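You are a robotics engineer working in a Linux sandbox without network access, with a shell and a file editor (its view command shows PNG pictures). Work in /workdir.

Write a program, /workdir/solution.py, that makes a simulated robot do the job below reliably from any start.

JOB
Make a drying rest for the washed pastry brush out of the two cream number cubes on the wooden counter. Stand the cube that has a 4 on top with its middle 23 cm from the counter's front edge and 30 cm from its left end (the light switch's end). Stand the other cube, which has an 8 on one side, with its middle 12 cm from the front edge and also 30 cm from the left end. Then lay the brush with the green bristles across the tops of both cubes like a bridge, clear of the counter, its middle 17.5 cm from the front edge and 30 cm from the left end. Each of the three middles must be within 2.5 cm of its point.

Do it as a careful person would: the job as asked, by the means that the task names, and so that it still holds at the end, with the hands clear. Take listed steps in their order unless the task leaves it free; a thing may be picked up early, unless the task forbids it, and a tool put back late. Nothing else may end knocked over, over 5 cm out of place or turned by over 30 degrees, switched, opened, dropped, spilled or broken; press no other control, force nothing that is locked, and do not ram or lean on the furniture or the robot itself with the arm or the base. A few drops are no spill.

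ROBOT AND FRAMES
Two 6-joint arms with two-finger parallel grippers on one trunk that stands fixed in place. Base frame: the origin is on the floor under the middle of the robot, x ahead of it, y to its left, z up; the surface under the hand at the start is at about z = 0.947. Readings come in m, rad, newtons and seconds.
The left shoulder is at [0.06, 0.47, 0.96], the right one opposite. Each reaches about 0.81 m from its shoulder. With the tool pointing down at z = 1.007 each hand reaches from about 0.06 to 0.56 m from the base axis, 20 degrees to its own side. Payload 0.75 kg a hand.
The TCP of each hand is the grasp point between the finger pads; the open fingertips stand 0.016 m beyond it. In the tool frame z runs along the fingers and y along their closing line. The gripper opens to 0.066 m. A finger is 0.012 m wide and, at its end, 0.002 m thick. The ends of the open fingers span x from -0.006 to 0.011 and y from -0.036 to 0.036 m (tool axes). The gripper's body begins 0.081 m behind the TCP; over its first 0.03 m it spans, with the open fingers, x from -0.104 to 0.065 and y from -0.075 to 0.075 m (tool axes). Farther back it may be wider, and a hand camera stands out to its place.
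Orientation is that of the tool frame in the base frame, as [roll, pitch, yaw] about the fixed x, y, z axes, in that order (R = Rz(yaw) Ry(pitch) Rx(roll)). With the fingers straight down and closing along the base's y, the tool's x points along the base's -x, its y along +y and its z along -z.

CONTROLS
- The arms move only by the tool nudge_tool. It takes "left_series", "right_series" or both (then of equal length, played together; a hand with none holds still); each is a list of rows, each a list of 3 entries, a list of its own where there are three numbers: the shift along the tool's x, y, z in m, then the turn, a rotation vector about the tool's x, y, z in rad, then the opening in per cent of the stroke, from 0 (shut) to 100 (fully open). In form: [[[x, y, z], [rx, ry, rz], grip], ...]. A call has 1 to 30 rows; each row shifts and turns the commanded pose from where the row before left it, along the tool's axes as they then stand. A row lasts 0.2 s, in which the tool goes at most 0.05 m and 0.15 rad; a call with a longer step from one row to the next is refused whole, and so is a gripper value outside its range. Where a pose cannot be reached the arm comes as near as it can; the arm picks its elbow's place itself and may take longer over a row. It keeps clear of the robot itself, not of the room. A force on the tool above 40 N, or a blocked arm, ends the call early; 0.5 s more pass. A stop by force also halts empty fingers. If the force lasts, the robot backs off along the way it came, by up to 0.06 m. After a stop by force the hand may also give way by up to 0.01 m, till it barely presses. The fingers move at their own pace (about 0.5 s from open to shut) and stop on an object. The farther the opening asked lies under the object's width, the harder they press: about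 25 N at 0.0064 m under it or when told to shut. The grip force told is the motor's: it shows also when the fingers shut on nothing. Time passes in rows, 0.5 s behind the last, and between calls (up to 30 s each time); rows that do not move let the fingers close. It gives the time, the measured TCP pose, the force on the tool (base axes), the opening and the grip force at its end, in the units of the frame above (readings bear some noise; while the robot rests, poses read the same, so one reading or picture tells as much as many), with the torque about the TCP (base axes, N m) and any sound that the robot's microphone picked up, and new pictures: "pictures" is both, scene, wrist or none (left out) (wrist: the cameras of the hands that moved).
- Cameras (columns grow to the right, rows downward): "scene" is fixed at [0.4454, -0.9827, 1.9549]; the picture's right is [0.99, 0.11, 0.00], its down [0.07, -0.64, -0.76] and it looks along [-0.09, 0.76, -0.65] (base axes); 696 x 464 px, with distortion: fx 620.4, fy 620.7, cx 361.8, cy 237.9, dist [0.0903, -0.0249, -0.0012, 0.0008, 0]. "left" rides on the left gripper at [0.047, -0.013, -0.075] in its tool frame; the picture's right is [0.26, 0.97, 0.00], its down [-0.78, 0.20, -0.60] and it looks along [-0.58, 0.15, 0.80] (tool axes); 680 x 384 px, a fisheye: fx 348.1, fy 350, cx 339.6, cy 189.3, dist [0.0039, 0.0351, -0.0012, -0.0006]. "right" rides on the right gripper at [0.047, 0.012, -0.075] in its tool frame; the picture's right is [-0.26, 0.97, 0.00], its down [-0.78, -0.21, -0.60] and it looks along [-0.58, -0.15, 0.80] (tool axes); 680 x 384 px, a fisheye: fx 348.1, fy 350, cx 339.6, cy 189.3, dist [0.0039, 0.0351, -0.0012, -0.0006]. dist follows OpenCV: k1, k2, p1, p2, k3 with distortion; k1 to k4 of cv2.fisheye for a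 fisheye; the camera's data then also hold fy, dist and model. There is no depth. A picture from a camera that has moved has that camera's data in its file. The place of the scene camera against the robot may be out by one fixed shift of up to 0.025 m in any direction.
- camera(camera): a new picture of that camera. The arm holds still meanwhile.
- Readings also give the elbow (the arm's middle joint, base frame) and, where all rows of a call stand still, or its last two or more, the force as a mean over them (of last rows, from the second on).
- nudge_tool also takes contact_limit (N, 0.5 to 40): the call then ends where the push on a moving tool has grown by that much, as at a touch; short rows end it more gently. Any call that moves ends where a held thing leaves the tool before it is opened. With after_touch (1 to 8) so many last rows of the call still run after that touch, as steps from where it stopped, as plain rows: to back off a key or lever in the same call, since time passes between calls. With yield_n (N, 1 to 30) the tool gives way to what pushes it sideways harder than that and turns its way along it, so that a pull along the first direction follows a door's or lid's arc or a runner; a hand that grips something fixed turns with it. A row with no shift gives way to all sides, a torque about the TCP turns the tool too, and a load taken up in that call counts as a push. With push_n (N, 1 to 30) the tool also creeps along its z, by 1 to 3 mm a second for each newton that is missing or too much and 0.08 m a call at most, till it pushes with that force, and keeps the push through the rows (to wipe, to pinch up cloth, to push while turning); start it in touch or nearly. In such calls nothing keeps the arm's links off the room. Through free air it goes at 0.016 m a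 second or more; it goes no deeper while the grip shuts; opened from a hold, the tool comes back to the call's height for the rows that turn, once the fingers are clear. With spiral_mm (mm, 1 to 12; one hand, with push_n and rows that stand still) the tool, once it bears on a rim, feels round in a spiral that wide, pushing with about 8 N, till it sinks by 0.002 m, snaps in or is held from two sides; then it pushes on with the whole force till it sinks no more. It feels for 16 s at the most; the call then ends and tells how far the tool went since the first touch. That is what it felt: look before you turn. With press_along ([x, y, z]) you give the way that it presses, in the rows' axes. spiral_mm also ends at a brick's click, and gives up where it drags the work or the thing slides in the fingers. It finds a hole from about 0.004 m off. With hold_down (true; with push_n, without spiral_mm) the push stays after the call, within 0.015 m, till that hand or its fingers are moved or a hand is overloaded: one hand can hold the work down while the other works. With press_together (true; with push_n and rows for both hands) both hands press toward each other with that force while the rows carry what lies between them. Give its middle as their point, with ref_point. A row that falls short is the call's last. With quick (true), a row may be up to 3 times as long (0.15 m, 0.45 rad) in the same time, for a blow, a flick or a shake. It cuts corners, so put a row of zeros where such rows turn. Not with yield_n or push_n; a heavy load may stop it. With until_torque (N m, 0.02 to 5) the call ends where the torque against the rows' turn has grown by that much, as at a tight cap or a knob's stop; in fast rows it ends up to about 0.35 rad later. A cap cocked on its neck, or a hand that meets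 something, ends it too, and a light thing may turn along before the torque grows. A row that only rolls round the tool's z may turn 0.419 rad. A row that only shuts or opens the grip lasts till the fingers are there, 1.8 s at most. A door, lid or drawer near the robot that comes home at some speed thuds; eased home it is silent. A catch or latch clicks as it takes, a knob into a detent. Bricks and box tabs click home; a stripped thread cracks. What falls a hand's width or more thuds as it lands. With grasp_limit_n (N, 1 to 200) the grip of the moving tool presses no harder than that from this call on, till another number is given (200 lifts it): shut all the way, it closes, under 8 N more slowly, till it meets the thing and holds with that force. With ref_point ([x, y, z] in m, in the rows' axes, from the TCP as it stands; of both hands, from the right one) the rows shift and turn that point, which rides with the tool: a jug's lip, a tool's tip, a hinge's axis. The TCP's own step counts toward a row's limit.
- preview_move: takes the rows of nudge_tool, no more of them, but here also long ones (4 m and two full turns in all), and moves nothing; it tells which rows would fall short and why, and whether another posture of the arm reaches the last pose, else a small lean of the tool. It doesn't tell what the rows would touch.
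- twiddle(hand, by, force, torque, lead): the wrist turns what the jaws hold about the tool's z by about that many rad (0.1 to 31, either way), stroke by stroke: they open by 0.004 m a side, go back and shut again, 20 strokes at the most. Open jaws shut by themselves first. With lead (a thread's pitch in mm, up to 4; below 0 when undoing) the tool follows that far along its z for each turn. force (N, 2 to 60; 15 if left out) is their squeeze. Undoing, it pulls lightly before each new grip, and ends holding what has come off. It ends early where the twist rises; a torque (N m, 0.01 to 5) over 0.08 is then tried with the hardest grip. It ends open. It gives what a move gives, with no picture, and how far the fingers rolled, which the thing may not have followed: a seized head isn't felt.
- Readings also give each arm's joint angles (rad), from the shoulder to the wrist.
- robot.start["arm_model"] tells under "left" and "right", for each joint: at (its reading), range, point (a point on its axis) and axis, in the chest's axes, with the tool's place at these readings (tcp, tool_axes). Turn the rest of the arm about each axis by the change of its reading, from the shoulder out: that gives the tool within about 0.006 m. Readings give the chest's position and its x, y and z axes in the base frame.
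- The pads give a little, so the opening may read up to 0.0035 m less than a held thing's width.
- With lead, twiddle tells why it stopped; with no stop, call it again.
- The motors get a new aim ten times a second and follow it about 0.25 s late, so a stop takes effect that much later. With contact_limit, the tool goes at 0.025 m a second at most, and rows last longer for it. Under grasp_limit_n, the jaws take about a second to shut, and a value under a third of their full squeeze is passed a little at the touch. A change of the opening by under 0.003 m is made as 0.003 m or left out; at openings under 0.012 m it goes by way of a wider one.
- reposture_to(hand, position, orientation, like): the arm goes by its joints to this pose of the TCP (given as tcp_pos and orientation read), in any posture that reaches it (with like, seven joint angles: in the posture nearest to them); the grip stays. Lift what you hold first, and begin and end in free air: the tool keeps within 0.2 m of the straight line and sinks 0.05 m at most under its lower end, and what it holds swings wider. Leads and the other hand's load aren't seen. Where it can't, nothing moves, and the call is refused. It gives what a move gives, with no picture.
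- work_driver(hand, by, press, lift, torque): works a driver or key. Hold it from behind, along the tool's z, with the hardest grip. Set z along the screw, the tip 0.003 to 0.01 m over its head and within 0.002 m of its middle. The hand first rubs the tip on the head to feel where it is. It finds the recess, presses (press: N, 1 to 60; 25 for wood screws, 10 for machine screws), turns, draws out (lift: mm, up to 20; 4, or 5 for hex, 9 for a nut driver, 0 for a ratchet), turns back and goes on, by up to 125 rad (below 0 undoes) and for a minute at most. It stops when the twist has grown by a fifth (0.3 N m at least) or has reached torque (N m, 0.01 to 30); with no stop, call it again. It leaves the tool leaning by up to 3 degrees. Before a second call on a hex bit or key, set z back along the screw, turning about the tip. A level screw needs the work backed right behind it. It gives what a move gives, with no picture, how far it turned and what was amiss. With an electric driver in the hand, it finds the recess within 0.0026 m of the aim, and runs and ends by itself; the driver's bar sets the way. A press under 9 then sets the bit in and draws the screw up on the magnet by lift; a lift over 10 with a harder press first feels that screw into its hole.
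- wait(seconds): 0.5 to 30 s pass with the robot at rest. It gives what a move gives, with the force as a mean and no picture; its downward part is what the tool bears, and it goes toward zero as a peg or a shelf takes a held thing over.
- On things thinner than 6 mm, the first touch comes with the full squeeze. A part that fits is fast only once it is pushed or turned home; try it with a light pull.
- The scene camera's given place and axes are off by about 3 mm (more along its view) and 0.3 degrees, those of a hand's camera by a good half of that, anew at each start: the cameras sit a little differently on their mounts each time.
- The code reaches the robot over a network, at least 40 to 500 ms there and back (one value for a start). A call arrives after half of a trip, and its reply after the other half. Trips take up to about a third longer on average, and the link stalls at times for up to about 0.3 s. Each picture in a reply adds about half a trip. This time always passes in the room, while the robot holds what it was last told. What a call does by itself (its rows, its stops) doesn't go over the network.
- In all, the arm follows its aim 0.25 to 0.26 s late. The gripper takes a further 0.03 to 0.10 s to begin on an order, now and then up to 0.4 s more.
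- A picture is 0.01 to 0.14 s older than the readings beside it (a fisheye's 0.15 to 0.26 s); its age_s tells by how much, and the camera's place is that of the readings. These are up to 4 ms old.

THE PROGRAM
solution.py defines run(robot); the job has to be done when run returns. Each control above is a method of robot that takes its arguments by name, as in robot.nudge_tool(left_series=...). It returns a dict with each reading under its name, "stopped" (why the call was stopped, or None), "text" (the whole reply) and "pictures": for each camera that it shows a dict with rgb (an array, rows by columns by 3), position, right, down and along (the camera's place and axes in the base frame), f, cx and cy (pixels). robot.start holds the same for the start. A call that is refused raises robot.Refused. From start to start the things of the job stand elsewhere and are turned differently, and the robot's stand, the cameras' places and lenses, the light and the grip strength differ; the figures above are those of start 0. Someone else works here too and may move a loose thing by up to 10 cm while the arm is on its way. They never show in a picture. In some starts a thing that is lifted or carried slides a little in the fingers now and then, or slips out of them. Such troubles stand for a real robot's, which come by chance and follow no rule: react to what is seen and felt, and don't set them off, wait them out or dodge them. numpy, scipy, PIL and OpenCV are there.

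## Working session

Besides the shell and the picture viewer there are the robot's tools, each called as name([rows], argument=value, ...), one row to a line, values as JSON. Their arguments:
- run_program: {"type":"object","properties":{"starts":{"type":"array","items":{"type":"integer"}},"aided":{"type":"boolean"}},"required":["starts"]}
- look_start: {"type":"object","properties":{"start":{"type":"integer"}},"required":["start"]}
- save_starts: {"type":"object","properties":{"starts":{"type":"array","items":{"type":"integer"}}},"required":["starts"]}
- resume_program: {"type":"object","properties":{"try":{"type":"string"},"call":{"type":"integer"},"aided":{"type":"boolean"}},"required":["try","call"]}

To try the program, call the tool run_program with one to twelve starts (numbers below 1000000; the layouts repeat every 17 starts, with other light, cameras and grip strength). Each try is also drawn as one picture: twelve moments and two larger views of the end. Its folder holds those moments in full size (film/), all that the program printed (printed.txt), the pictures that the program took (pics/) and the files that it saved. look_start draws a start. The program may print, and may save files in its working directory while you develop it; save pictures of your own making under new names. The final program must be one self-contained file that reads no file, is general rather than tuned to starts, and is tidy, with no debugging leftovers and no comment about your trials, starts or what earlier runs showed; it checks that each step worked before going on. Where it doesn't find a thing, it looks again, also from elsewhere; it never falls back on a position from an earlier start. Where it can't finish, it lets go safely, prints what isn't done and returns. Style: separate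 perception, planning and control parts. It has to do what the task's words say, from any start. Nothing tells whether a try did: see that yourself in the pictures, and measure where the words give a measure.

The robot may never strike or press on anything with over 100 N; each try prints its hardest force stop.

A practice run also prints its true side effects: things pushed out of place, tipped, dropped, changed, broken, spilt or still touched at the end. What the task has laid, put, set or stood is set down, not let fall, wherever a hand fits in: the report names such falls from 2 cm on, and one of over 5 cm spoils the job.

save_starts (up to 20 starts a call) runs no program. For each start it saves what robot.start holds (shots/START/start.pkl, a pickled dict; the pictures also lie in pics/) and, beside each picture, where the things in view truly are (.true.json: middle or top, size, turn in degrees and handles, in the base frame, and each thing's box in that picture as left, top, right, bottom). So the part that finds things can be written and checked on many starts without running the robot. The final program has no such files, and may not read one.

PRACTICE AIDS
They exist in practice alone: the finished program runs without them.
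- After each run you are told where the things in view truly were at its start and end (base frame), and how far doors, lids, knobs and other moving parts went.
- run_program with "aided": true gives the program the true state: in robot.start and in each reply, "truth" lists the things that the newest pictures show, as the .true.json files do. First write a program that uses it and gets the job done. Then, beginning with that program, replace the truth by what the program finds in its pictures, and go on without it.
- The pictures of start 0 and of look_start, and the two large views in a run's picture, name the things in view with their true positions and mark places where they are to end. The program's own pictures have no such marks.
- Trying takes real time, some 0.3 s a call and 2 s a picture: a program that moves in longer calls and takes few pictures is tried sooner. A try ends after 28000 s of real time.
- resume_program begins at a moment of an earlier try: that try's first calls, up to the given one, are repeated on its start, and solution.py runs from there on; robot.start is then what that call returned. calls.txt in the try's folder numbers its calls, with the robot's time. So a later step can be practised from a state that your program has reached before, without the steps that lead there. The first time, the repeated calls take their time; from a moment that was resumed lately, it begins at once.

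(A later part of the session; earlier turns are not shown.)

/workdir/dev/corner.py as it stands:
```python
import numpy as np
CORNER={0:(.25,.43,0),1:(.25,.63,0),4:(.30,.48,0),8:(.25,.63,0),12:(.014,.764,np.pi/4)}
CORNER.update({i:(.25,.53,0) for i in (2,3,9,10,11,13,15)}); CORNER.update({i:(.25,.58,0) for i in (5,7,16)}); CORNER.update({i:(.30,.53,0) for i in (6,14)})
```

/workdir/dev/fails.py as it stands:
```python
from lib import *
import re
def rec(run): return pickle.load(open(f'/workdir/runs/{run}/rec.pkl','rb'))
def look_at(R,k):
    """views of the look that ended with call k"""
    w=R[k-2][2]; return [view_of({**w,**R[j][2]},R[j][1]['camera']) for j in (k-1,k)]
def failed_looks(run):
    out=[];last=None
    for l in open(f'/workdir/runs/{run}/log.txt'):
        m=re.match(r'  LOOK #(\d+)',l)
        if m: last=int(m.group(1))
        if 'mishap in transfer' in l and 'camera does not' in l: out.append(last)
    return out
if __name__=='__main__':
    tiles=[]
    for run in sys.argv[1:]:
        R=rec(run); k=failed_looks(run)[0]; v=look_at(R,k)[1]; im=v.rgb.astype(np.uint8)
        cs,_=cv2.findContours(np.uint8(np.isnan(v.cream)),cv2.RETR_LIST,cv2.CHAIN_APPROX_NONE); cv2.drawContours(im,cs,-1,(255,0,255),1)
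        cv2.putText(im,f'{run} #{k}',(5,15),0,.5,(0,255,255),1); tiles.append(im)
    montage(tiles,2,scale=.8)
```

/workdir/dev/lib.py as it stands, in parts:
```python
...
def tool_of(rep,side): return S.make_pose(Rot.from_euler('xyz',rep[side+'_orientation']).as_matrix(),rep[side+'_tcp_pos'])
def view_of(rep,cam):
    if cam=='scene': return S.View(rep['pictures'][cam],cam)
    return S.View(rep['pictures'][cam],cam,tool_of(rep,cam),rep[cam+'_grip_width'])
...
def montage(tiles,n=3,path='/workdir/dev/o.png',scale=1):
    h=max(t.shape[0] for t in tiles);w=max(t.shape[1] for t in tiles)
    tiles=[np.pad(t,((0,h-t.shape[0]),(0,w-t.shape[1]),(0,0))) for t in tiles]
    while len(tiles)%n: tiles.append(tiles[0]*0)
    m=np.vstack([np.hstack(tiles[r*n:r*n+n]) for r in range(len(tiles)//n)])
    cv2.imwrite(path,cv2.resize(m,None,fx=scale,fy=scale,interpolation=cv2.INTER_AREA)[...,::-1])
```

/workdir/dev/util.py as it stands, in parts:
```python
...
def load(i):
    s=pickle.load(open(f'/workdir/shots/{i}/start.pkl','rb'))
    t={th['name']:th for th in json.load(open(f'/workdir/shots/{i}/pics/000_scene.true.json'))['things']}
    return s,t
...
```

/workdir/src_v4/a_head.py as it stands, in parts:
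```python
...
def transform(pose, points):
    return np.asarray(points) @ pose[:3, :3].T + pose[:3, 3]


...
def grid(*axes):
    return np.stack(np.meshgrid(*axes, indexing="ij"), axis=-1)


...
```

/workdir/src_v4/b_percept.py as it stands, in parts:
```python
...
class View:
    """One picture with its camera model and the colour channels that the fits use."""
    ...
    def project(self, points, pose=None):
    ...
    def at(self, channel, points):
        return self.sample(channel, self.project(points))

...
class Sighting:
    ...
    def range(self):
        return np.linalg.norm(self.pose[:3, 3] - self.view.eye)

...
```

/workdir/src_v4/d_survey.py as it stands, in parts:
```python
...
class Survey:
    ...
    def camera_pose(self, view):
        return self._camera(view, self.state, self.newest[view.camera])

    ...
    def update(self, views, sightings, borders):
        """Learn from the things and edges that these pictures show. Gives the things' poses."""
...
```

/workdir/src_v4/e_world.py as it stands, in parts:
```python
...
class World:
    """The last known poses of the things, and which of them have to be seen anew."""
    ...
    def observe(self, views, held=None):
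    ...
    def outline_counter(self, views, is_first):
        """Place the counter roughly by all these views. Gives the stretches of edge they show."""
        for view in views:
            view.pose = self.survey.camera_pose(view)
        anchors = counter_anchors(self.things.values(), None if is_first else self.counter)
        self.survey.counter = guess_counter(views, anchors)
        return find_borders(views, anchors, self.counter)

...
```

```bash
cd /workdir; ls runs | tail -30; cat runs/018_start122/log.txt | cut -c1-220; cat dev/t8.py
```

```text
016_start13
016_start16
016_start18
016_start22
016_start29
016_start30
016_start33
016_start5
017_start1
017_start10
017_start12
017_start13
017_start16
017_start29
017_start30
017_start33
017_start5
017_start9
018_start112
018_start113
018_start114
018_start115
018_start116
018_start117
018_start118
018_start119
018_start120
018_start121
018_start122
018_start123
CARRY_OUT 
  LOOK #0 f:s (539,-385) e:s (496,43) b:s (425,-82) | corner 0 0 0.0 []
    #1 t5 l n16 d393 read [ 284.   340.1 1103.5] h80 t1 F[-8.5, 6.3, -8.3] w66.0 
  LOOK #4 f:ls (298,176) e:s (300,609) b:s (216,491) | corner 262 582 -6.0 []
    #5 t13 l n18 d209 read [ 410.4  502.7 1085.6] h-7 t-1 F[-14.4, -1.7, -9.6] w66.0 
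  LOOK #8 e:s (295,599) b:s (211,482) | corner 266 571 -6.0 []
    #9 t20 l n18 d176 read [ 276.2  395.  1094.7] h-96 t-0 F[9.4, -2.8, 5.1] w66.0 
  LOOK #12 f:ls (291,164) e:s (293,598) b:ls (208,480) | corner 266 567 -6.0 []
TRANSFER four left t14 h-4>-2 goal=True end [0.46  0.234 0.972]
    #13 t28 l n19 d215 read [ 481.7  379.  1061.2] h-5 t14 F[-15.9, 4.5, -6.2] w66.0 
  LOOK #16 e:s (272,589) b:s (196,466) f:l (305,158) | corner 240 540 -1.8 []
    #17 t33 l n3 d44 read [ 508.8  374.8 1026.8] h-5 t14 F[-16.0, 2.3, -5.4] w66.0 
  LOOK #20 e:s (272,590) b:s (195,466) f:l (306,159) | corner 239 540 -1.8 []
    #21 t39 l n12 d57 read [539.8 371.9 978.4] h-5 t14 F[-16.5, 2.8, -3.4] w66.0 
  LOOK #24 e:s (272,590) b:s (195,466) f:l (307,159) | corner 239 539 -1.8 []
TAKE 
    #25 t44 l n1 d0 read [541.3 372.7 979. ] h-6 t14 F[-12.9, 2.6, 0.6] w49.2 
CARRY 
    #26 t45 l n3 d30 read [540.2 371.9 997.5] h-5 t13 F[-8.8, 1.5, -8.3] w49.2 
    #27 t47 l n3 d11 read [ 541.1  372.  1001. ] h-4 t13 F[-0.5, 0.0, -10.0] w49.2 
    #28 t48 l n2 d8 read [ 540.8  372.5 1008.2] h-5 t14 F[6.3, -1.1, -5.8] w49.2 
    #29 t51 l n10 d160 read [ 460.5  234.4 1012.4] h-4 t15 F[15.4, -9.7, 1.0] w49.2 
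  LOOK #32 e:s (272,590) | corner 239 539 -1.8 ['four']
SET_DOWN 
TOUCH_DOWN (np.float64(0.9967149762172491), np.float64(0.9667149762172491))
    #33 t56 l n4 d19 read [458.7 233.4 998.4] h-4 t15 F[12.6, -8.0, 3.9] w49.2 
    #34 t57 l n1 d3 read [458.1 233.8 994.8] h-4 t15 F[9.6, -6.8, 1.9] w49.2 
    #35 t58 l n1 d3 read [458.3 233.4 993.9] h-4 t15 F[11.5, -7.1, 5.5] w49.2 
    #36 t59 l n1 d3 read [458.3 233.5 992.2] h-4 t15 F[9.2, -6.2, 3.7] w49.2 
    #37 t60 l n1 d3 read [458.7 233.2 990.4] h-4 t15 F[8.6, -5.9, 4.5] w49.2 
    #38 t61 l n1 d3 read [458.4 232.9 988.4] h-4 t16 F[7.4, -5.2, 4.6] w49.2 
    #39 t62 l n1 d3 read [458.4 233.  986.3] h-4 t16 F[6.5, -4.8, 5.3] w49.2 
    #40 t63 l n1 d3 read [458.1 233.4 983.8] h-4 t16 F[5.8, -4.5, 4.6] w49.2 
    #41 t64 l n1 d3 read [458.1 233.4 981.5] h-4 t16 F[5.9, -3.8, 5.9] w49.2 
    #42 t65 l n1 d3 read [458.  233.4 980. ] h-4 t16 F[6.4, -4.5, 7.5] w49.2 
    #43 t66 l n1 d3 read [458.9 233.  978.8] h-4 t16 F[5.9, -4.3, 9.5] w49.2 
    #44 t67 l n1 d3 read [459.1 233.1 978.6] h-4 t17 F[7.3, -5.8, 15.1] w49.2 
    #45 t68 l n1 d6 read [458.8 233.2 978.7] h-4 t16 F[-2.2, 0.9, 0.4] w49.2 
    #46 t69 l n1 d0 read [457.4 234.1 978.5] h-4 t16 F[-5.0, 3.2, -0.4] w66.0 
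    #47 t71 l n7 d97 read [ 404.4  237.2 1044. ] h-4 t14 F[0.4, 0.0, -9.4] w66.0 
  LOOK #50 e:s (272,590) f:l (227,300) | corner 239 538 -1.8 []
TRANSFER eight right t34 h61>43 goal=False end [ 0.331 -0.045  0.972]
    #51 t78 l n12 d276 read [ 297.   473.4 1145.5] h-1 t0 F[1.6, -1.0, -9.3] w66.0 
    #52 t82 r n16 d382 read [ 450.  -136.7 1059.5] h61 t33 F[-14.6, -10.5, -5.6] w66.0 
  LOOK #55 f:s (225,301) e:rs (272,590) b:rs (195,465) | corner 239 539 -1.6 []
    #56 t87 r n4 d48 read [ 468.9 -100.8 1034. ] h59 t35 F[-14.5, -12.6, -5.0] w66.0 
  LOOK #59 f:s (225,301) e:rs (272,591) b:rs (195,465) | corner 239 539 -1.6 []
    #60 t94 r n14 d70 read [495.2 -56.9 986.3] h59 t34 F[-13.9, -14.2, -2.4] w66.0 
  LOOK #63 f:s (224,301) e:rs (272,591) b:s (195,466) | corner 239 539 -1.7 []
TAKE 
    #64 t99 r n1 d0 read [495.5 -55.3 986.6] h60 t34 F[-17.5, -15.4, -0.2] w49.2 
CARRY 
    #65 t101 r n3 d30 read [ 495.   -56.3 1005.1] h59 t33 F[-12.6, -11.5, -8.7] w49.2 
    #66 t102 r n3 d12 read [ 494.8  -55.6 1007.8] h59 t33 F[-6.3, -5.3, -9.5] w49.2 
    #67 t103 r n2 d9 read [ 495.9  -54.8 1013. ] h59 t34 F[21.4, 16.9, 3.2] w49.2 
    #68 t106 r n11 d166 read [ 331.9  -38.7 1021.5] h43 t36 F[10.2, 16.8, 0.2] w49.2 
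    #69 t108 r n2 d6 read [ 328.7  -41.5 1017.7] h43 t35 F[6.5, 13.2, -2.4] w49.2 
  LOOK #72 f:s (225,301) b:s (195,466) | corner 239 539 -1.7 ['eight']
SET_DOWN 
    #73 t112 r n1 d3 read [ 330.3  -43.8 1017.5] h43 t34 F[1.1, 3.8, -5.6] w49.2 
TOUCH_DOWN (np.float64(0.9993998688397839), np.float64(0.9693998688397839))
    #74 t114 r n4 d15 read [ 331.4  -43.2 1012.7] h43 t35 F[4.8, 8.6, 5.2] w49.2 
    #75 t115 r n1 d3 read [ 331.5  -43.1 1011.2] h43 t35 F[3.1, 8.4, 5.7] w49.2 
    #76 t116 r n1 d3 read [ 331.6  -43.4 1009.4] h43 t36 F[3.0, 7.3, 5.5] w49.2 
    #77 t117 r n1 d3 read [ 331.5  -43.4 1007.6] h43 t36 F[2.3, 6.6, 6.7] w49.2 
    #78 t118 r n1 d3 read [ 331.5  -43.7 1005.4] h43 t36 F[2.2, 5.2, 7.2] w49.2 
    #79 t119 r n1 d3 read [ 331.6  -44.  1003.1] h43 t36 F[2.4, 5.1, 6.9] w49.2 
    #80 t120 r n1 d3 read [ 331.6  -44.2 1001.9] h43 t36 F[1.9, 3.6, 7.0] w49.2 
    #81 t121 r n1 d3 read [ 331.6  -44.2 1000.4] h43 t36 F[0.5, 2.6, 7.7] w49.2 
    #82 t122 r n1 d3 read [331.4 -44.4 997.3] h43 t36 F[0.6, 4.0, 6.7] w49.2 
    #83 t123 r n1 d3 read [331.6 -43.7 993.9] h43 t36 F[0.3, 3.1, 7.1] w49.2 
    #84 t124 r n1 d3 read [331.6 -44.4 991. ] h43 t36 F[1.7, 3.1, 6.9] w49.2 
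    #85 t125 r n1 d3 read [331.4 -44.3 988.7] h43 t36 F[0.8, 2.2, 6.8] w49.2 
    #86 t126 r n1 d3 read [331.9 -43.7 988.5] h43 t36 F[1.8, 3.3, 10.3] w49.2 
    #87 t127 r n1 d3 read [332.5 -43.2 987.7] h43 t37 F[2.1, 5.3, 10.5] w49.2 
    #88 t128 r n1 d3 read [333.1 -42.6 987.3] h43 t37 F[1.7, 6.7, 16.6] w49.2 
    #89 t129 r n1 d6 read [333.  -42.7 987.4] h43 t37 F[-3.0, -6.2, 1.4] w49.2 
    #90 t131 r n1 d0 read [332.7 -43.3 987.3] h43 t37 F[-1.0, -5.8, -3.0] w66.0 
    #91 t133 r n9 d122 read [ 266.8 -103.4 1053.7] h42 t33 F[6.5, 14.2, 1.7] w66.0 
  LOOK #94 f:rs (224,301) e:rs (111,585) b:rs (194,466) | corner 239 539 -1.7 []
TRANSFER eight left t26 h-45>-2 goal=True end [0.35  0.236 0.972]
    #95 t141 r n16 d379 read [ 298.2 -472.8 1154.6] h-1 t1 F[-9.8, 1.6, -13.9] w66.0 
    #96 t146 l n20 d483 read [ 280.7    1.7 1053.1] h-46 t24 F[-7.4, 16.9, -6.8] w66.0 
  LOOK #99 f:s (225,299) b:ls (195,463) e:l (114,584) | corner 241 538 -1.6 []
    #100 t150 l n3 d42 read [ 308.6  -15.9 1028. ] h-48 t25 F[-8.9, 17.3, -5.4] w66.0 
  LOOK #103 f:s (225,300) b:ls (196,463) e:l (113,585) | corner 241 538 -1.6 []
    #104 t157 l n13 d64 read [339.7 -47.  981.8] h-48 t25 F[-11.0, 19.9, -3.8] w66.0 
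  LOOK #107 f:s (225,300) b:s (195,464) e:l (114,586) | corner 241 538 -1.6 []
TAKE 
    #108 t162 l n1 d0 read [341.1 -48.2 982.1] h-49 t25 F[-0.3, 0.7, 2.9] w49.2 
CARRY 
    #109 t163 l n3 d30 read [ 340.8  -46.5 1008. ] h-48 t24 F[-9.8, 21.2, -8.3] w49.2 
    #110 t167 l n18 d291 read [ 351.   233.4 1007.4] h-4 t23 F[10.7, -11.9, 0.5] w49.2 
    #111 t169 l n2 d7 read [ 348.4  238.5 1011.2] h-4 t24 F[10.7, -10.8, 0.3] w49.2 
  LOOK #114 f:s (225,300) b:s (195,464) | corner 241 538 -1.6 ['eight']
SET_DOWN 
TOUCH_DOWN (np.float64(0.9978327289329042), np.float64(0.9678327289329042))
    #115 t173 l n4 d15 read [ 347.3  239.9 1001.5] h-3 t24 F[5.6, -5.8, 4.7] w49.2 
    #116 t174 l n1 d3 read [347.1 240.2 999.8] h-3 t24 F[3.8, -5.4, 4.7] w49.2 
    #117 t175 l n1 d3 read [347.6 240.3 997.3] h-4 t25 F[4.1, -5.3, 4.3] w49.2 
    #118 t176 l n1 d3 read [347.2 241.  995.7] h-3 t25 F[2.9, -4.1, 6.0] w49.2 
    #119 t177 l n1 d3 read [347.6 240.7 994.2] h-3 t25 F[1.4, -2.4, 5.3] w49.2 
    #120 t178 l n1 d3 read [347.7 240.7 992. ] h-3 t25 F[0.0, -1.7, 6.9] w49.2 
    #121 t179 l n1 d3 read [347.5 240.8 989.1] h-4 t25 F[0.1, -1.3, 6.9] w49.2 
    #122 t180 l n1 d3 read [347.9 240.5 986.2] h-3 t25 F[1.2, -1.1, 6.4] w49.2 
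    #123 t181 l n1 d3 read [347.3 240.9 983. ] h-4 t25 F[0.0, -0.3, 6.7] w49.2 
    #124 t182 l n1 d3 read [347.7 240.7 980.2] h-3 t25 F[0.8, -0.7, 6.7] w49.2 
    #125 t183 l n1 d3 read [347.9 240.8 978.7] h-4 t25 F[0.8, -2.5, 10.2] w49.2 
    #126 t184 l n1 d3 read [348.9 240.4 978.3] h-4 t26 F[0.0, -2.8, 15.6] w49.2 
    #127 t186 l n1 d4 read [348.9 240.5 978.3] h-4 t26 F[-1.1, -0.2, 4.3] w49.2 
    #128 t187 l n1 d0 read [348.7 240.8 978. ] h-3 t25 F[1.7, -0.9, 3.8] w66.0 
    #129 t189 l n8 d107 read [ 277.4  242.7 1045.7] h-4 t23 F[2.3, -0.1, -9.6] w66.0 
  LOOK #132 f:ls (225,299) e:ls (113,300) b:s (197,464) | corner 243 540 -2.0 []
TRANSFER brush left t23 h1>-2 goal=True end [0.404 0.234 1.002]
    #133 t195 l n8 d176 read [ 314.5   74.7 1068.5] h-0 t21 F[-7.6, 17.6, -8.1] w52.0 
  LOOK #136 f:s (226,300) e:ls (112,299) b:ls (198,464) | corner 243 540 -2.1 []
    #137 t200 l n7 d92 read [ 376.2   69.3 1003.8] h0 t20 F[-8.6, 12.1, -3.5] w52.0 
  LOOK #140 f:s (227,301) e:s (113,300) b:ls (198,466) | corner 244 540 -2.1 []
    #141 t204 l n1 d3 read [ 380.5   68.4 1003.9] h0 t20 F[-4.0, 4.1, 2.1] w52.0 
    #142 t207 l n11 d53 read [424.1  72.  973.8] h0 t20 F[-13.0, 15.8, -3.3] w52.0 
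TOUCH_DOWN (np.float64(0.9798523226425153), np.float64(0.9498523226425153))
    #143 t208 l n1 d3 read [425.4  71.3 973.2] h0 t20 F[-8.1, 9.5, 0.0] w52.0 
    #144 t209 l n1 d3 read [425.8  69.9 973. ] h0 t20 F[2.4, -3.0, 5.6] w52.0 
    #145 t210 l n1 d3 read [426.2  69.5 970.2] h0 t20 F[1.6, -4.3, 6.0] w52.0 
    #146 t211 l n1 d3 read [426.2  69.5 967.6] h-0 t20 F[2.2, -3.9, 6.3] w52.0 
    #147 t212 l n1 d3 read [426.2  69.3 965.5] h-0 t20 F[3.1, -6.8, 10.7] w52.0 
    #148 t213 l n1 d3 read [426.3  69.  965.3] h-0 t20 F[5.7, -11.9, 16.9] w52.5 
    #149 t214 l n1 d4 read [426.2  69.3 965.4] h-0 t20 F[-4.5, 2.1, 5.7] w52.1 
  LOOK #152 f:s (227,301) e:s (114,301) b:ls (199,467) | corner 243 540 -2.2 []
TAKE 
    #153 t218 l n1 d0 read [426.9  69.9 965.3] h0 t20 F[0.4, -1.9, 6.9] w17.5 
CARRY 
    #154 t220 l n3 d30 read [426.1  71.9 989.1] h1 t20 F[-12.2, 17.4, -7.5] w17.5 
    #155 t221 l n2 d7 read [426.   67.9 994. ] h1 t20 F[-11.5, 17.6, -7.0] w16.7 
    #156 t224 l n12 d185 read [ 408.   232.2 1038.6] h-3 t20 F[12.9, -11.5, 5.0] w16.6 
    #157 t225 l n2 d8 read [ 405.4  235.8 1045.8] h-3 t21 F[12.7, -10.1, 3.5] w16.6 
  LOOK #160 f:s (226,300) | corner 243 540 -2.1 ['brush']
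SET_DOWN 
TOUCH_DOWN (np.float64(1.0346012920911307), np.float64(1.004601292091131))
    #161 t230 l n3 d13 read [ 404.5  237.7 1035.3] h-3 t21 F[8.6, -6.5, 2.1] w16.6 
    #162 t230 l n1 d3 read [ 404.2  238.2 1032.6] h-3 t21 F[10.7, -8.2, 4.2] w16.6 
    #163 t232 l n1 d3 read [ 404.3  238.  1030.2] h-3 t21 F[10.7, -6.6, 4.1] w16.6 
    #164 t233 l n1 d3 read [ 404.4  237.7 1029.3] h-3 t21 F[9.6, -5.9, 5.8] w16.6 
    #165 t234 l n1 d3 read [ 404.4  237.9 1026.6] h-3 t21 F[6.4, -6.2, 5.1] w16.6 
    #166 t235 l n1 d3 read [ 404.5  237.9 1024.4] h-3 t21 F[7.4, -5.4, 5.5] w16.6 
    #167 t236 l n1 d3 read [ 404.1  238.2 1022.1] h-3 t21 F[6.9, -5.1, 4.1] w16.6 
    #168 t237 l n1 d3 read [ 404.   237.8 1020. ] h-3 t22 F[5.1, -5.6, 5.8] w16.6 
    #169 t238 l n1 d3 read [ 404.1  237.6 1018. ] h-3 t22 F[4.7, -3.6, 6.6] w16.6 
    #170 t239 l n1 d3 read [ 404.3  237.7 1016.2] h-3 t22 F[3.9, -3.9, 7.3] w16.6 
    #171 t240 l n1 d3 read [ 404.6  237.9 1014.6] h-3 t22 F[5.5, -2.6, 8.0] w16.6 
    #172 t241 l n1 d3 read [ 405.5  237.7 1014.3] h-3 t22 F[6.4, -5.1, 15.1] w16.6 
    #173 t242 l n1 d6 read [ 405.   238.  1014.4] h-3 t22 F[-1.3, 1.8, -1.9] w16.6 
    #174 t243 l n1 d0 read [ 403.8  237.9 1014. ] h-3 t22 F[0.9, -0.4, 1.1] w51.6 
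    #175 t246 l n10 d147 read [ 292.3  240.3 1100.3] h-3 t21 F[2.3, -0.5, -8.8] w51.6 
  LOOK #178 f:ls (227,300) e:s (112,299) b:ls (166,299) | corner 244 540 -2.2 []
FINAL_CHECK 
  LOOK #181 e:s (113,299) f:ls (227,300) b:ls (166,299) | corner 244 541 -2.3 []
    #182 t255 l n10 d237 read [ 294.7  475.1 1149.5] h-1 t-0 F[-9.5, -3.0, -11.3] w51.6 
  LOOK #185 b:s (166,299) e:l (114,302) | corner 244 541 -2.3 []
from fails import *
from corner import CORNER
import os
for run in sys.argv[1:]:
    R=rec(run); W=S.World(); ks=[]
    for l in open(f'/workdir/runs/{run}/log.txt'):
        if l.startswith('TRANSFER'): break
        m=re.match(r'  LOOK #(\d+)',l)
        if m and int(m.group(1)): ks.append(int(m.group(1)))
    vs=[view_of(R[0][2],c) for c in R[0][2]['pictures']]; W.observe(vs)
    T=CORNER[int(run.split('start')[1])%17]
    def err(): c=W.counter; return '(%.0f %.0f %.1f)'%(1e3*(c[0,3]-T[0]),1e3*(c[1,3]-T[1]),np.degrees(S.yaw_of(c)-T[2]))
    b=W.outline_counter(vs,True); o=run+' '+err()
    for k in ks[:3]:
        new=look_at(R,k); W.observe(new); vs+=new; b=W.outline_counter(vs,False); o+=' '+err()
    o+=' '+' '.join('%s%d:%d'%(x.view.camera[0],x.axis,len(x.rays)) for x in b)
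    W.measure_counter(b); print(o,'=>',err(),[round(float(np.abs(x.errors(W.counter,W.survey.camera_pose(x.view))).mean()*1e3)) for x in b],flush=True)
```

```bash
cd /workdir/dev; cat fails.py; cat corner.py; cat ed.py; python t8.py 018_start122 018_start112 018_start113 018_start123 018_start114 018_start115 018_start116 018_start117 018_start118 018_start120 018_start121; grep -n -B12 -A25 CRASH ../runs/018_start119/log.txt | cut -c1-200
```

```text
from lib import *
import re
def rec(run): return pickle.load(open(f'/workdir/runs/{run}/rec.pkl','rb'))
def look_at(R,k):
    """views of the look that ended with call k"""
    w=R[k-2][2]; return [view_of({**w,**R[j][2]},R[j][1]['camera']) for j in (k-1,k)]
def failed_looks(run):
    out=[];last=None
    for l in open(f'/workdir/runs/{run}/log.txt'):
        m=re.match(r'  LOOK #(\d+)',l)
        if m: last=int(m.group(1))
        if 'mishap in transfer' in l and 'camera does not' in l: out.append(last)
    return out
if __name__=='__main__':
    tiles=[]
    for run in sys.argv[1:]:
        R=rec(run); k=failed_looks(run)[0]; v=look_at(R,k)[1]; im=v.rgb.astype(np.uint8)
        cs,_=cv2.findContours(np.uint8(np.isnan(v.cream)),cv2.RETR_LIST,cv2.CHAIN_APPROX_NONE); cv2.drawContours(im,cs,-1,(255,0,255),1)
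        cv2.putText(im,f'{run} #{k}',(5,15),0,.5,(0,255,255),1); tiles.append(im)
    montage(tiles,2,scale=.8)
import numpy as np
CORNER={0:(.25,.43,0),1:(.25,.63,0),4:(.30,.48,0),8:(.25,.63,0),12:(.014,.764,np.pi/4)}
CORNER.update({i:(.25,.53,0) for i in (2,3,9,10,11,13,15)}); CORNER.update({i:(.25,.58,0) for i in (5,7,16)}); CORNER.update({i:(.30,.53,0) for i in (6,14)})
def sub(path, old, new, count=1):
    s=open(path).read(); assert s.count(old)>=1, (path, old[:60]); open(path,'w').write(s.replace(old,new,count))
def between(path, a, b, new):
    s=open(path).read(); i=s.index(a); j=s.index(b,i) if b else len(s); open(path,'w').write(s[:i]+new+s[j:])
B,C,D,E,F,G=['/workdir/src/'+n+'.py' for n in 'b_percept c_counter d_survey e_world f_plan g_control'.split()]
018_start122 (12 52 -6.0) (16 41 -6.0) (16 37 -6.0) (16 38 -6.0) l1:15 l0:23 l0:23 l1:37 => (-10 11 -1.9) [3, 8, 13, 2]
018_start112 (-5 -3 0.0) (-5 -1 0.0) (-5 6 0.0) (-0 -0 0.0) l1:19 l1:19 l0:21 l0:31 l1:35 s1:26 s0:74 => (-12 5 -0.6) [1, 10, 16, 5, 1, 3, 4]
018_start113 (-0 11 0.0) (-0 12 0.0) (-0 14 0.0) (-0 15 0.0) l1:10 l1:17 l0:19 l0:31 l1:36 s1:40 s0:72 => (-11 10 0.5) [4, 3, 13, 4, 2, 6, 3]
018_start123 (-5 -5 0.0) (-10 -3 0.0) (-5 2 0.0) (-5 2 0.0) l1:18 l1:19 l0:24 l0:29 l1:40 s1:29 s0:63 => (-2 2 -0.2) [2, 1, 1, 1, 1, 2, 1]
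018_start114 (5 15 -1.0) (3 10 -1.0) (4 9 -1.0) (5 8 -1.0) l1:19 l0:24 l1:31 l0:33 s1:19 s0:63 => (1 -0 0.2) [2, 1, 1, 1, 1, 2]
018_start115 (5 7 0.0) (5 4 0.0) (-0 7 0.0) (5 4 0.0) l1:12 l0:16 l1:18 l0:19 l0:32 l1:36 s1:22 s0:74 => (0 6 0.1) [2, 1, 1, 1, 1, 1, 1, 1]
018_start116 (-0 -3 0.0) (-0 -0 0.0) (-0 2 0.0) (-0 -2 0.0) l1:13 l0:17 l1:18 l0:31 l1:38 s1:30 s0:64 => (2 3 -0.6) [4, 1, 2, 1, 1, 4, 2]
018_start117 (-5 -11 0.0) (-5 -9 0.0) (-5 -6 0.0) (-5 -4 0.0) l1:18 l1:19 l0:22 l0:32 l1:39 s1:36 s0:70 => (-4 -1 0.2) [3, 2, 1, 2, 1, 2, 1]
018_start118 (-5 -1 0.0) (-0 3 0.0) (-0 1 0.0) (-0 -1 0.0) l1:17 l0:24 l0:29 l1:39 l1:39 s1:18 => (3 5 -0.4) [1, 1, 1, 1, 1, 1]
018_start120 (17 5 -2.0) (17 7 -2.0) (17 3 -2.0) (-0 6 0.0) l0:11 l1:19 l0:25 l1:37 s1:44 s0:50 => (14 6 -0.8) [23, 2, 1, 3, 1, 2]
018_start121 (15 -0 0.0) (10 5 0.0) (10 4 0.0) (-0 -3 0.0) l0:17 l1:19 l0:31 l1:38 s1:43 s0:73 => (-3 1 0.4) [1, 4, 1, 1, 1, 1]
34-    #41 t70 l n1 d4 read [480.8 132.8 978.4] h-2 t28 F[-6.3, 6.4, -0.8] w49.1 
35-    #42 t72 l n1 d0 read [479.5 134.8 976.2] h-2 t27 F[-10.2, 10.7, -1.5] w65.9 
36-    #43 t74 l n8 d106 read [ 412.2  134.2 1039. ] h-2 t26 F[5.6, -6.5, -3.4] w65.9 
37-  LOOK #46 f:ls (231,301) e:s (233,650) b:s (166,535) | corner 253 435 -0.2 []
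38-TRANSFER eight right t43 h55>60 goal=True end [0.372 0.134 0.972]
39-    #47 t80 l n2 d21 read [ 403.   135.7 1056.7] h-2 t26 F[2.7, -1.7, -6.3] w65.9 
40-    #48 t83 l n15 d362 read [ 297.6  473.5 1149.9] h-2 t-0 F[-0.2, -0.8, -8.2] w65.9 
41-    #49 t87 r n13 d219 read [ 416.4 -310.3 1064. ] h56 t34 F[-2.3, 0.9, 3.8] w65.9 
42-  LOOK #52 f:s (230,300) e:rs (233,649) b:rs (167,536) | corner 253 435 -0.2 []
43-    #53 t92 r n4 d58 read [ 441.5 -269.8 1028.8] h53 t36 F[-10.8, -6.1, -2.8] w65.9 
44-  LOOK #56 f:s (230,300) e:rs (233,650) b:rs (167,536) | corner 253 436 -0.2 []
45-    #57 t100 r n17 d82 read [ 485.  -215.   985.7] h52 t42 F[-5.7, -3.7, 2.7] w65.9 
46:!! CRASH Traceback (most recent call last):
47-  File "solution.py", line 1729, in g
48-    try: return f(self, *a, **k)
49-                ~^^^^^^^^^^^^^^^
50-  File "solution.py", line 1539, in transfer
51-    grasp = self.reach_for(move)
52-  File "solution.py", line 1596, in reach_for
53-    return self.aim(move, grasp, set())
54-           ~~~~~~~~^^^^^^^^^^^^^^^^^^^^
55-  File "solution.py", line 1560, in aim
56-    self.look(move.side)
57-    ~~~~~~~~~^^^^^^^^^^^
58-  File "solution.py", line 1496, in look
59-    self.world.observe(views, held=self.arms[side].held)
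60-    ~~~~~~~~~~~~~~~~~~^^^^^^^^^^^^^^^^^^^^^^^^^^^^^^^^^^
61-  File "solution.py", line 1715, in _obs
62-    _observe(self, views, *a, **k)
63-    ~~~~~~~~^^^^^^^^^^^^^^^^^^^^^^
64-  File "solution.py", line 846, in observe
65-    found["brush"] = self._see_brush(view) if held != "brush" else None
66-                     ~~~~~~~~~~~~~~~^^^^^^
67-  File "solution.py", line 900, in _see_brush
68-    on_cubes = find_brush(view, "on cubes", expected)
69-  File "solution.py", line 565, in find_brush
70-    brush = fit_brush(view, rest, [flat_pose(x, y, COUNTER_Z, yaw) @ flat_pose(0.075, 0, 0, 0)
71-                                   for yaw in np.arange(90) * np.pi / 45])
--
75-    edges, visible, total = find_edges(view, kind, moved(change), reach)
76-                            ~~~~~~~~~~^^^^^^^^^^^^^^^^^^^^^^^^^^^^^^^^^^
77-  File "solution.py", line 350, in find_edges
78-    for outline in OUTLINES[kind](to_local(pose, view.eye)):
79-                   ~~~~~~~~~~~~~~^^^^^^^^^^^^^^^^^^^^^^^^^^
80-  File "solution.py", line 275, in brush_outlines
81-    return [rim(head, height - 0.001, "green", 0.08), rim(handle, 0.003, "orange", 0.09)]
82-                                                      ~~~^^^^^^^^^^^^^^^^^^^^^^^^^^^^^^^
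83-  File "solution.py", line 265, in rim
84-    return Outline(*map(np.array, zip(*parts)), channel, least_step)
85-TypeError: Outline.__init__() missing 3 required positional arguments: 'outward', 'channel', and 'least_step'
86-
87:!! CRASH Traceback (most recent call last):
88-  File "solution.py", line 1729, in g
89-    try: return f(self, *a, **k)
90-                ~^^^^^^^^^^^^^^^
91-  File "solution.py", line 1456, in carry_out
92-    self.transfer(move)
93-    ~~~~~~~~~~~~~^^^^^^
94-  File "solution.py", line 1729, in g
95-    try: return f(self, *a, **k)
96-                ~^^^^^^^^^^^^^^^
97-  File "solution.py", line 1539, in transfer
98-    grasp = self.reach_for(move)
99-  File "solution.py", line 1596, in reach_for
100-    return self.aim(move, grasp, set())
101-           ~~~~~~~~^^^^^^^^^^^^^^^^^^^^
102-  File "solution.py", line 1560, in aim
103-    self.look(move.side)
104-    ~~~~~~~~~^^^^^^^^^^^
105-  File "solution.py", line 1496, in look
106-    self.world.observe(views, held=self.arms[side].held)
107-    ~~~~~~~~~~~~~~~~~~^^^^^^^^^^^^^^^^^^^^^^^^^^^^^^^^^^
108-  File "solution.py", line 1715, in _obs
109-    _observe(self, views, *a, **k)
110-    ~~~~~~~~^^^^^^^^^^^^^^^^^^^^^^
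111-  File "solution.py", line 846, in observe
112-    found["brush"] = self._see_brush(view) if held != "brush" else None
```

```bash
cd /workdir/dev; cat lib.py; cat > t20.py <<'EOF'
from fails import *
from corner import CORNER
def survey(run):
    R=rec(run); W=S.World(); ks=[]
    for l in open(f'/workdir/runs/{run}/log.txt'):
        if l.startswith('TRANSFER'): break
        m=re.match(r'  LOOK #(\d+)',l)
        if m and int(m.group(1)): ks.append(int(m.group(1)))
    vs=[view_of(R[0][2],c) for c in R[0][2]['pictures']]; W.observe(vs)
    b=W.outline_counter(vs,True)
    for k in ks[:3]:
        new=look_at(R,k); W.observe(new); vs+=new; b=W.outline_counter(vs,False)
    return W,vs,b
if __name__=='__main__':
    tiles=[]
    for run in sys.argv[1:]:
        W,vs,b=survey(run)
        for v in [v for v in vs if v.camera=='left'][1:]+[vs[-2]]:
            im=v.rgb.astype(np.uint8).copy()
            for x in b:
                if x.view is v:
                    for p in v.project(S.transform(v.pose,x.rays)): cv2.circle(im,tuple(np.int32(p.round())),2,(255,0,0) if x.axis==0 else (0,0,255),-1)
            im=cv2.resize(im,(680,384))
            cv2.putText(im,run,(5,15),0,.5,(0,255,255),1); tiles.append(im)
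    montage(tiles,4,scale=.7)
EOF
python t20.py 018_start122 018_start112 018_start113 018_start120
```

```text
import glob, sys, types
sys.path.insert(0,'/workdir/dev')
from util import load, pickle, json, np, cv2, Rot
src=''.join(open(f).read() for f in sorted(glob.glob('/workdir/src/[a-y]_*.py')))
open('/workdir/dev/sol.py','w').write(src)
import sol as S
def tool_of(rep,side): return S.make_pose(Rot.from_euler('xyz',rep[side+'_orientation']).as_matrix(),rep[side+'_tcp_pos'])
def view_of(rep,cam):
    if cam=='scene': return S.View(rep['pictures'][cam],cam)
    return S.View(rep['pictures'][cam],cam,tool_of(rep,cam),rep[cam+'_grip_width'])
def draw(view,sights):
    im=view.rgb.astype(np.uint8).copy()
    for s in sights:
        for o in S.OUTLINES[s.kind](S.to_local(s.pose,view.eye)):
            for u in view.project(S.transform(s.pose,o.points)): cv2.circle(im,tuple(np.int32(u.round())),1,(255,0,0),-1)
        for u in s.edges.pixels: cv2.circle(im,tuple(np.int32(u.round())),1,(0,0,255),-1)
    return im
def montage(tiles,n=3,path='/workdir/dev/o.png',scale=1):
    h=max(t.shape[0] for t in tiles);w=max(t.shape[1] for t in tiles)
    tiles=[np.pad(t,((0,h-t.shape[0]),(0,w-t.shape[1]),(0,0))) for t in tiles]
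    while len(tiles)%n: tiles.append(tiles[0]*0)
    m=np.vstack([np.hstack(tiles[r*n:r*n+n]) for r in range(len(tiles)//n)])
    cv2.imwrite(path,cv2.resize(m,None,fx=scale,fy=scale,interpolation=cv2.INTER_AREA)[...,::-1])
```

View /workdir/dev/o.png

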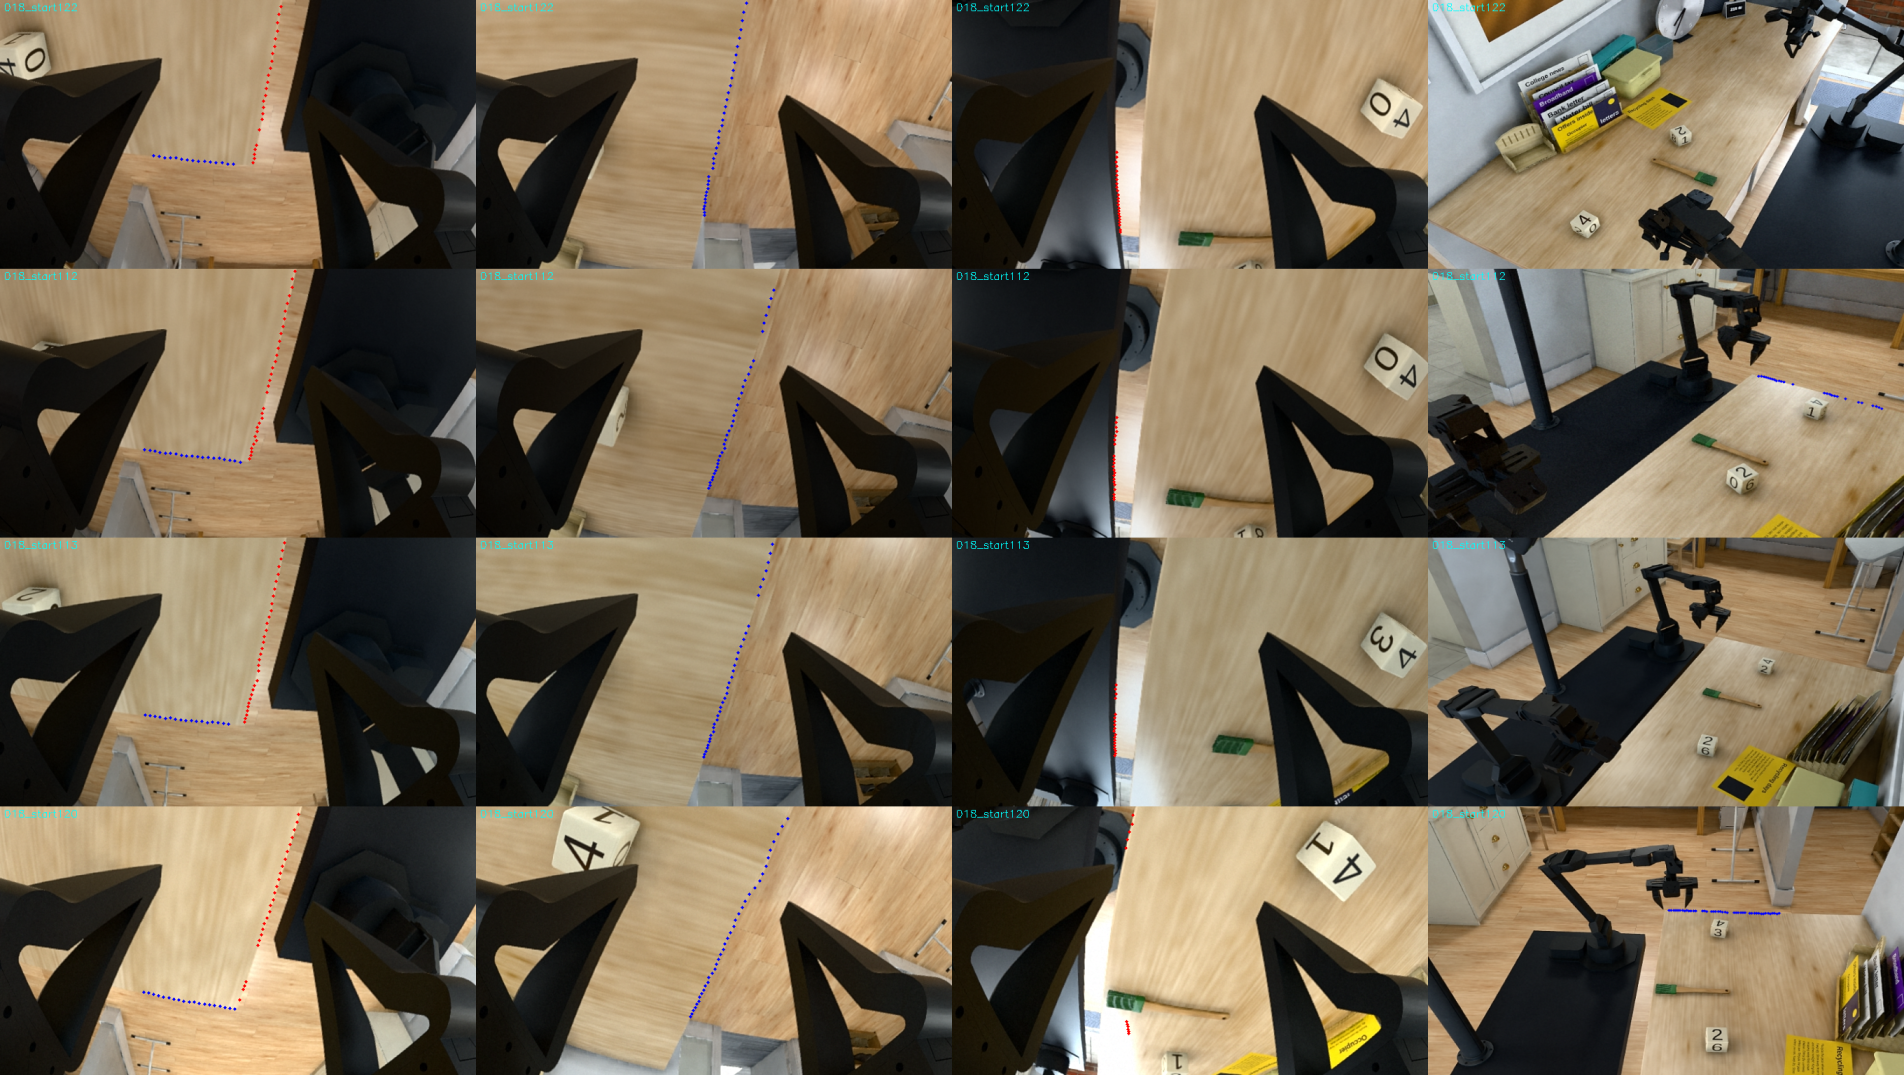

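```bash
cd /workdir/dev; nproc; free -g | head -2; ls ../runs | sed 's/_.*//' | uniq -c | tr '\n' ' '; cat > t21.py <<'EOF'
# cache the survey looks of all recorded runs
from fails import *
from multiprocessing import Pool
import os
def one(run):
    try:
        R=rec(run); ks=[]
        for l in open(f'/workdir/runs/{run}/log.txt'):
            if l.startswith('TRANSFER'): break
            m=re.match(r'  LOOK #(\d+)',l)
            if m and int(m.group(1)): ks.append(int(m.group(1)))
        W=S.World(); raw=[]
        def pack(rep,c): return (rep['pictures'][c],c)+(() if c=='scene' else (tool_of(rep,c),rep[c+'_grip_width']))
        raw=[pack(R[0][2],c) for c in R[0][2]['pictures']]
        vs=[S.View(*a) for a in raw]; W.observe(vs); W.outline_counter(vs,True)
        for k in ks[:3]:
            new=[pack({**R[k-2][2],**R[j][2]},R[j][1]['camera']) for j in (k-1,k)]; raw+=new
            new=[S.View(*a) for a in new]; W.observe(new); vs+=new; W.outline_counter(vs,False)
        pickle.dump(dict(raw=raw,survey=W.survey.__dict__,things=W.things),open(f'/workdir/dev/sv/{run}.pkl','wb'))
        return run,len(ks)
    except Exception as e: return run,repr(e)[:60]
if __name__=='__main__':
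    os.makedirs('sv',exist_ok=True)
    runs=[r for r in sorted(os.listdir('/workdir/runs')) if os.path.exists(f'/workdir/runs/{r}/rec.pkl') and r>=sys.argv[1] and not os.path.exists(f'sv/{r}.pkl')]
    with Pool(int(os.cpu_count())) as p: print(p.map(one,runs,1))
EOF
time OMP_NUM_THREADS=1 python t21.py 004
```

```text
2
               total        used        free      shared  buff/cache   available
Mem:               3           0           3           0           0           3
      1 002       1 003       3 004       3 005       1 007      12 008      10 009      12 010       1 011       1 012      12 013      12 014       5 015      10 016      10 017      12 018 [('007_start16', 4), ('008_start0', 4), ('008_start1', 4), ('008_start10', 4), ('008_start11', 4), ('008_start2', 4), ('008_start3', 4), ('008_start4', 5), ('008_start5', 4), ('008_start6', 4), ('008_start7', 4), ('008_start8', 4), ('008_start9', 4), ('009_start34', 3), ('009_start35', 3), ('009_start36', 3), ('009_start37', 3), ('009_start38', 3), ('009_start43', 3), ('009_start44', 3), ('009_start46', 3), ('009_start47', 3), ('009_start48', 3), ('010_start39', 3), ('010_start40', 3), ('010_start41', 3), ('010_start42', 3), ('010_start45', 3), ('010_start49', 3), ('010_start50', 3), ('010_start51', 3), ('010_start55', 3), ('010_start63', 3), ('010_start65', 3), ('010_start72', 3), ('013_start52', 3), ('013_start53', 3), ('013_start54', 3), ('013_start56', 3), ('013_start57', 3), ('013_start58', 3), ('013_start59', 3), ('013_start60', 3), ('013_start61', 3), ('013_start62', 3), ('013_start64', 3), ('013_start66', 3), ('015_start102', 3), ('015_start103', 3), ('015_start104', 3), ('015_start105', 3), ('015_start109', 3), ('016_start1', 3), ('016_start12', 3), ('016_start13', 3), ('016_start16', 3), ('016_start18',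 3), ('016_start22', 3), ('016_start29', 3), ('016_start30', 3), ('016_start33', 3), ('016_start5', 3), ('017_start1', 3), ('017_start10', 3), ('017_start12', 3), ('017_start13', 3), ('017_start16', 3), ('017_start29', 3), ('017_start30', 3), ('017_start33', 3), ('017_start5', 3), ('017_start9', 3), ('018_start112', 3), ('018_start113', 3), ('018_start114', 3), ('018_start115', 3), ('018_start116', 3), ('018_start117', 3), ('018_start118', 3), ('018_start119', 3), ('018_start120', 3), ('018_start121', 3), ('018_start122', 3), ('018_start123', 3)]
real	2m42.515s
user	5m9.498s
sys	0m7.564s
```

```bash
cd /workdir/dev; cat > sv.py <<'EOF'
from lib import *
from corner import CORNER
import os
RUNS=sorted(f[:-4] for f in os.listdir('/workdir/dev/sv'))
def get(run):
    d=pickle.load(open(f'/workdir/dev/sv/{run}.pkl','rb')); W=S.World(); W.survey.__dict__.update(d['survey']); W.things=d['things']
    vs=[S.View(*a) for a in d['raw']]
    for v in vs: v.pose=W.survey.camera_pose(v)
    return W,vs
def layout(run): return int(run.split('start')[1])%17
EOF
cat > t22.py <<'EOF'
from sv import *
tiles=[]
for run in RUNS[13:]:
    W,vs=get(run); v=vs[-1]; c=W.counter
    pts=S.transform(c,S.grid(np.arange(0.05,-0.05,-0.001),-np.arange(0.015,0.6,0.002),[0])[:,:,0])
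    im=np.nan_to_num(np.stack([v.at(np.ascontiguousarray(v.rgb[...,i]),pts) for i in range(3)],-1)).astype(np.uint8)
    cv2.putText(im,run,(5,15),0,.4,(0,0,255),1); tiles.append(np.pad(im,((0,3),(0,3),(0,0))))
montage(tiles,6)
EOF
python t22.py
```

```text
(no output)
```

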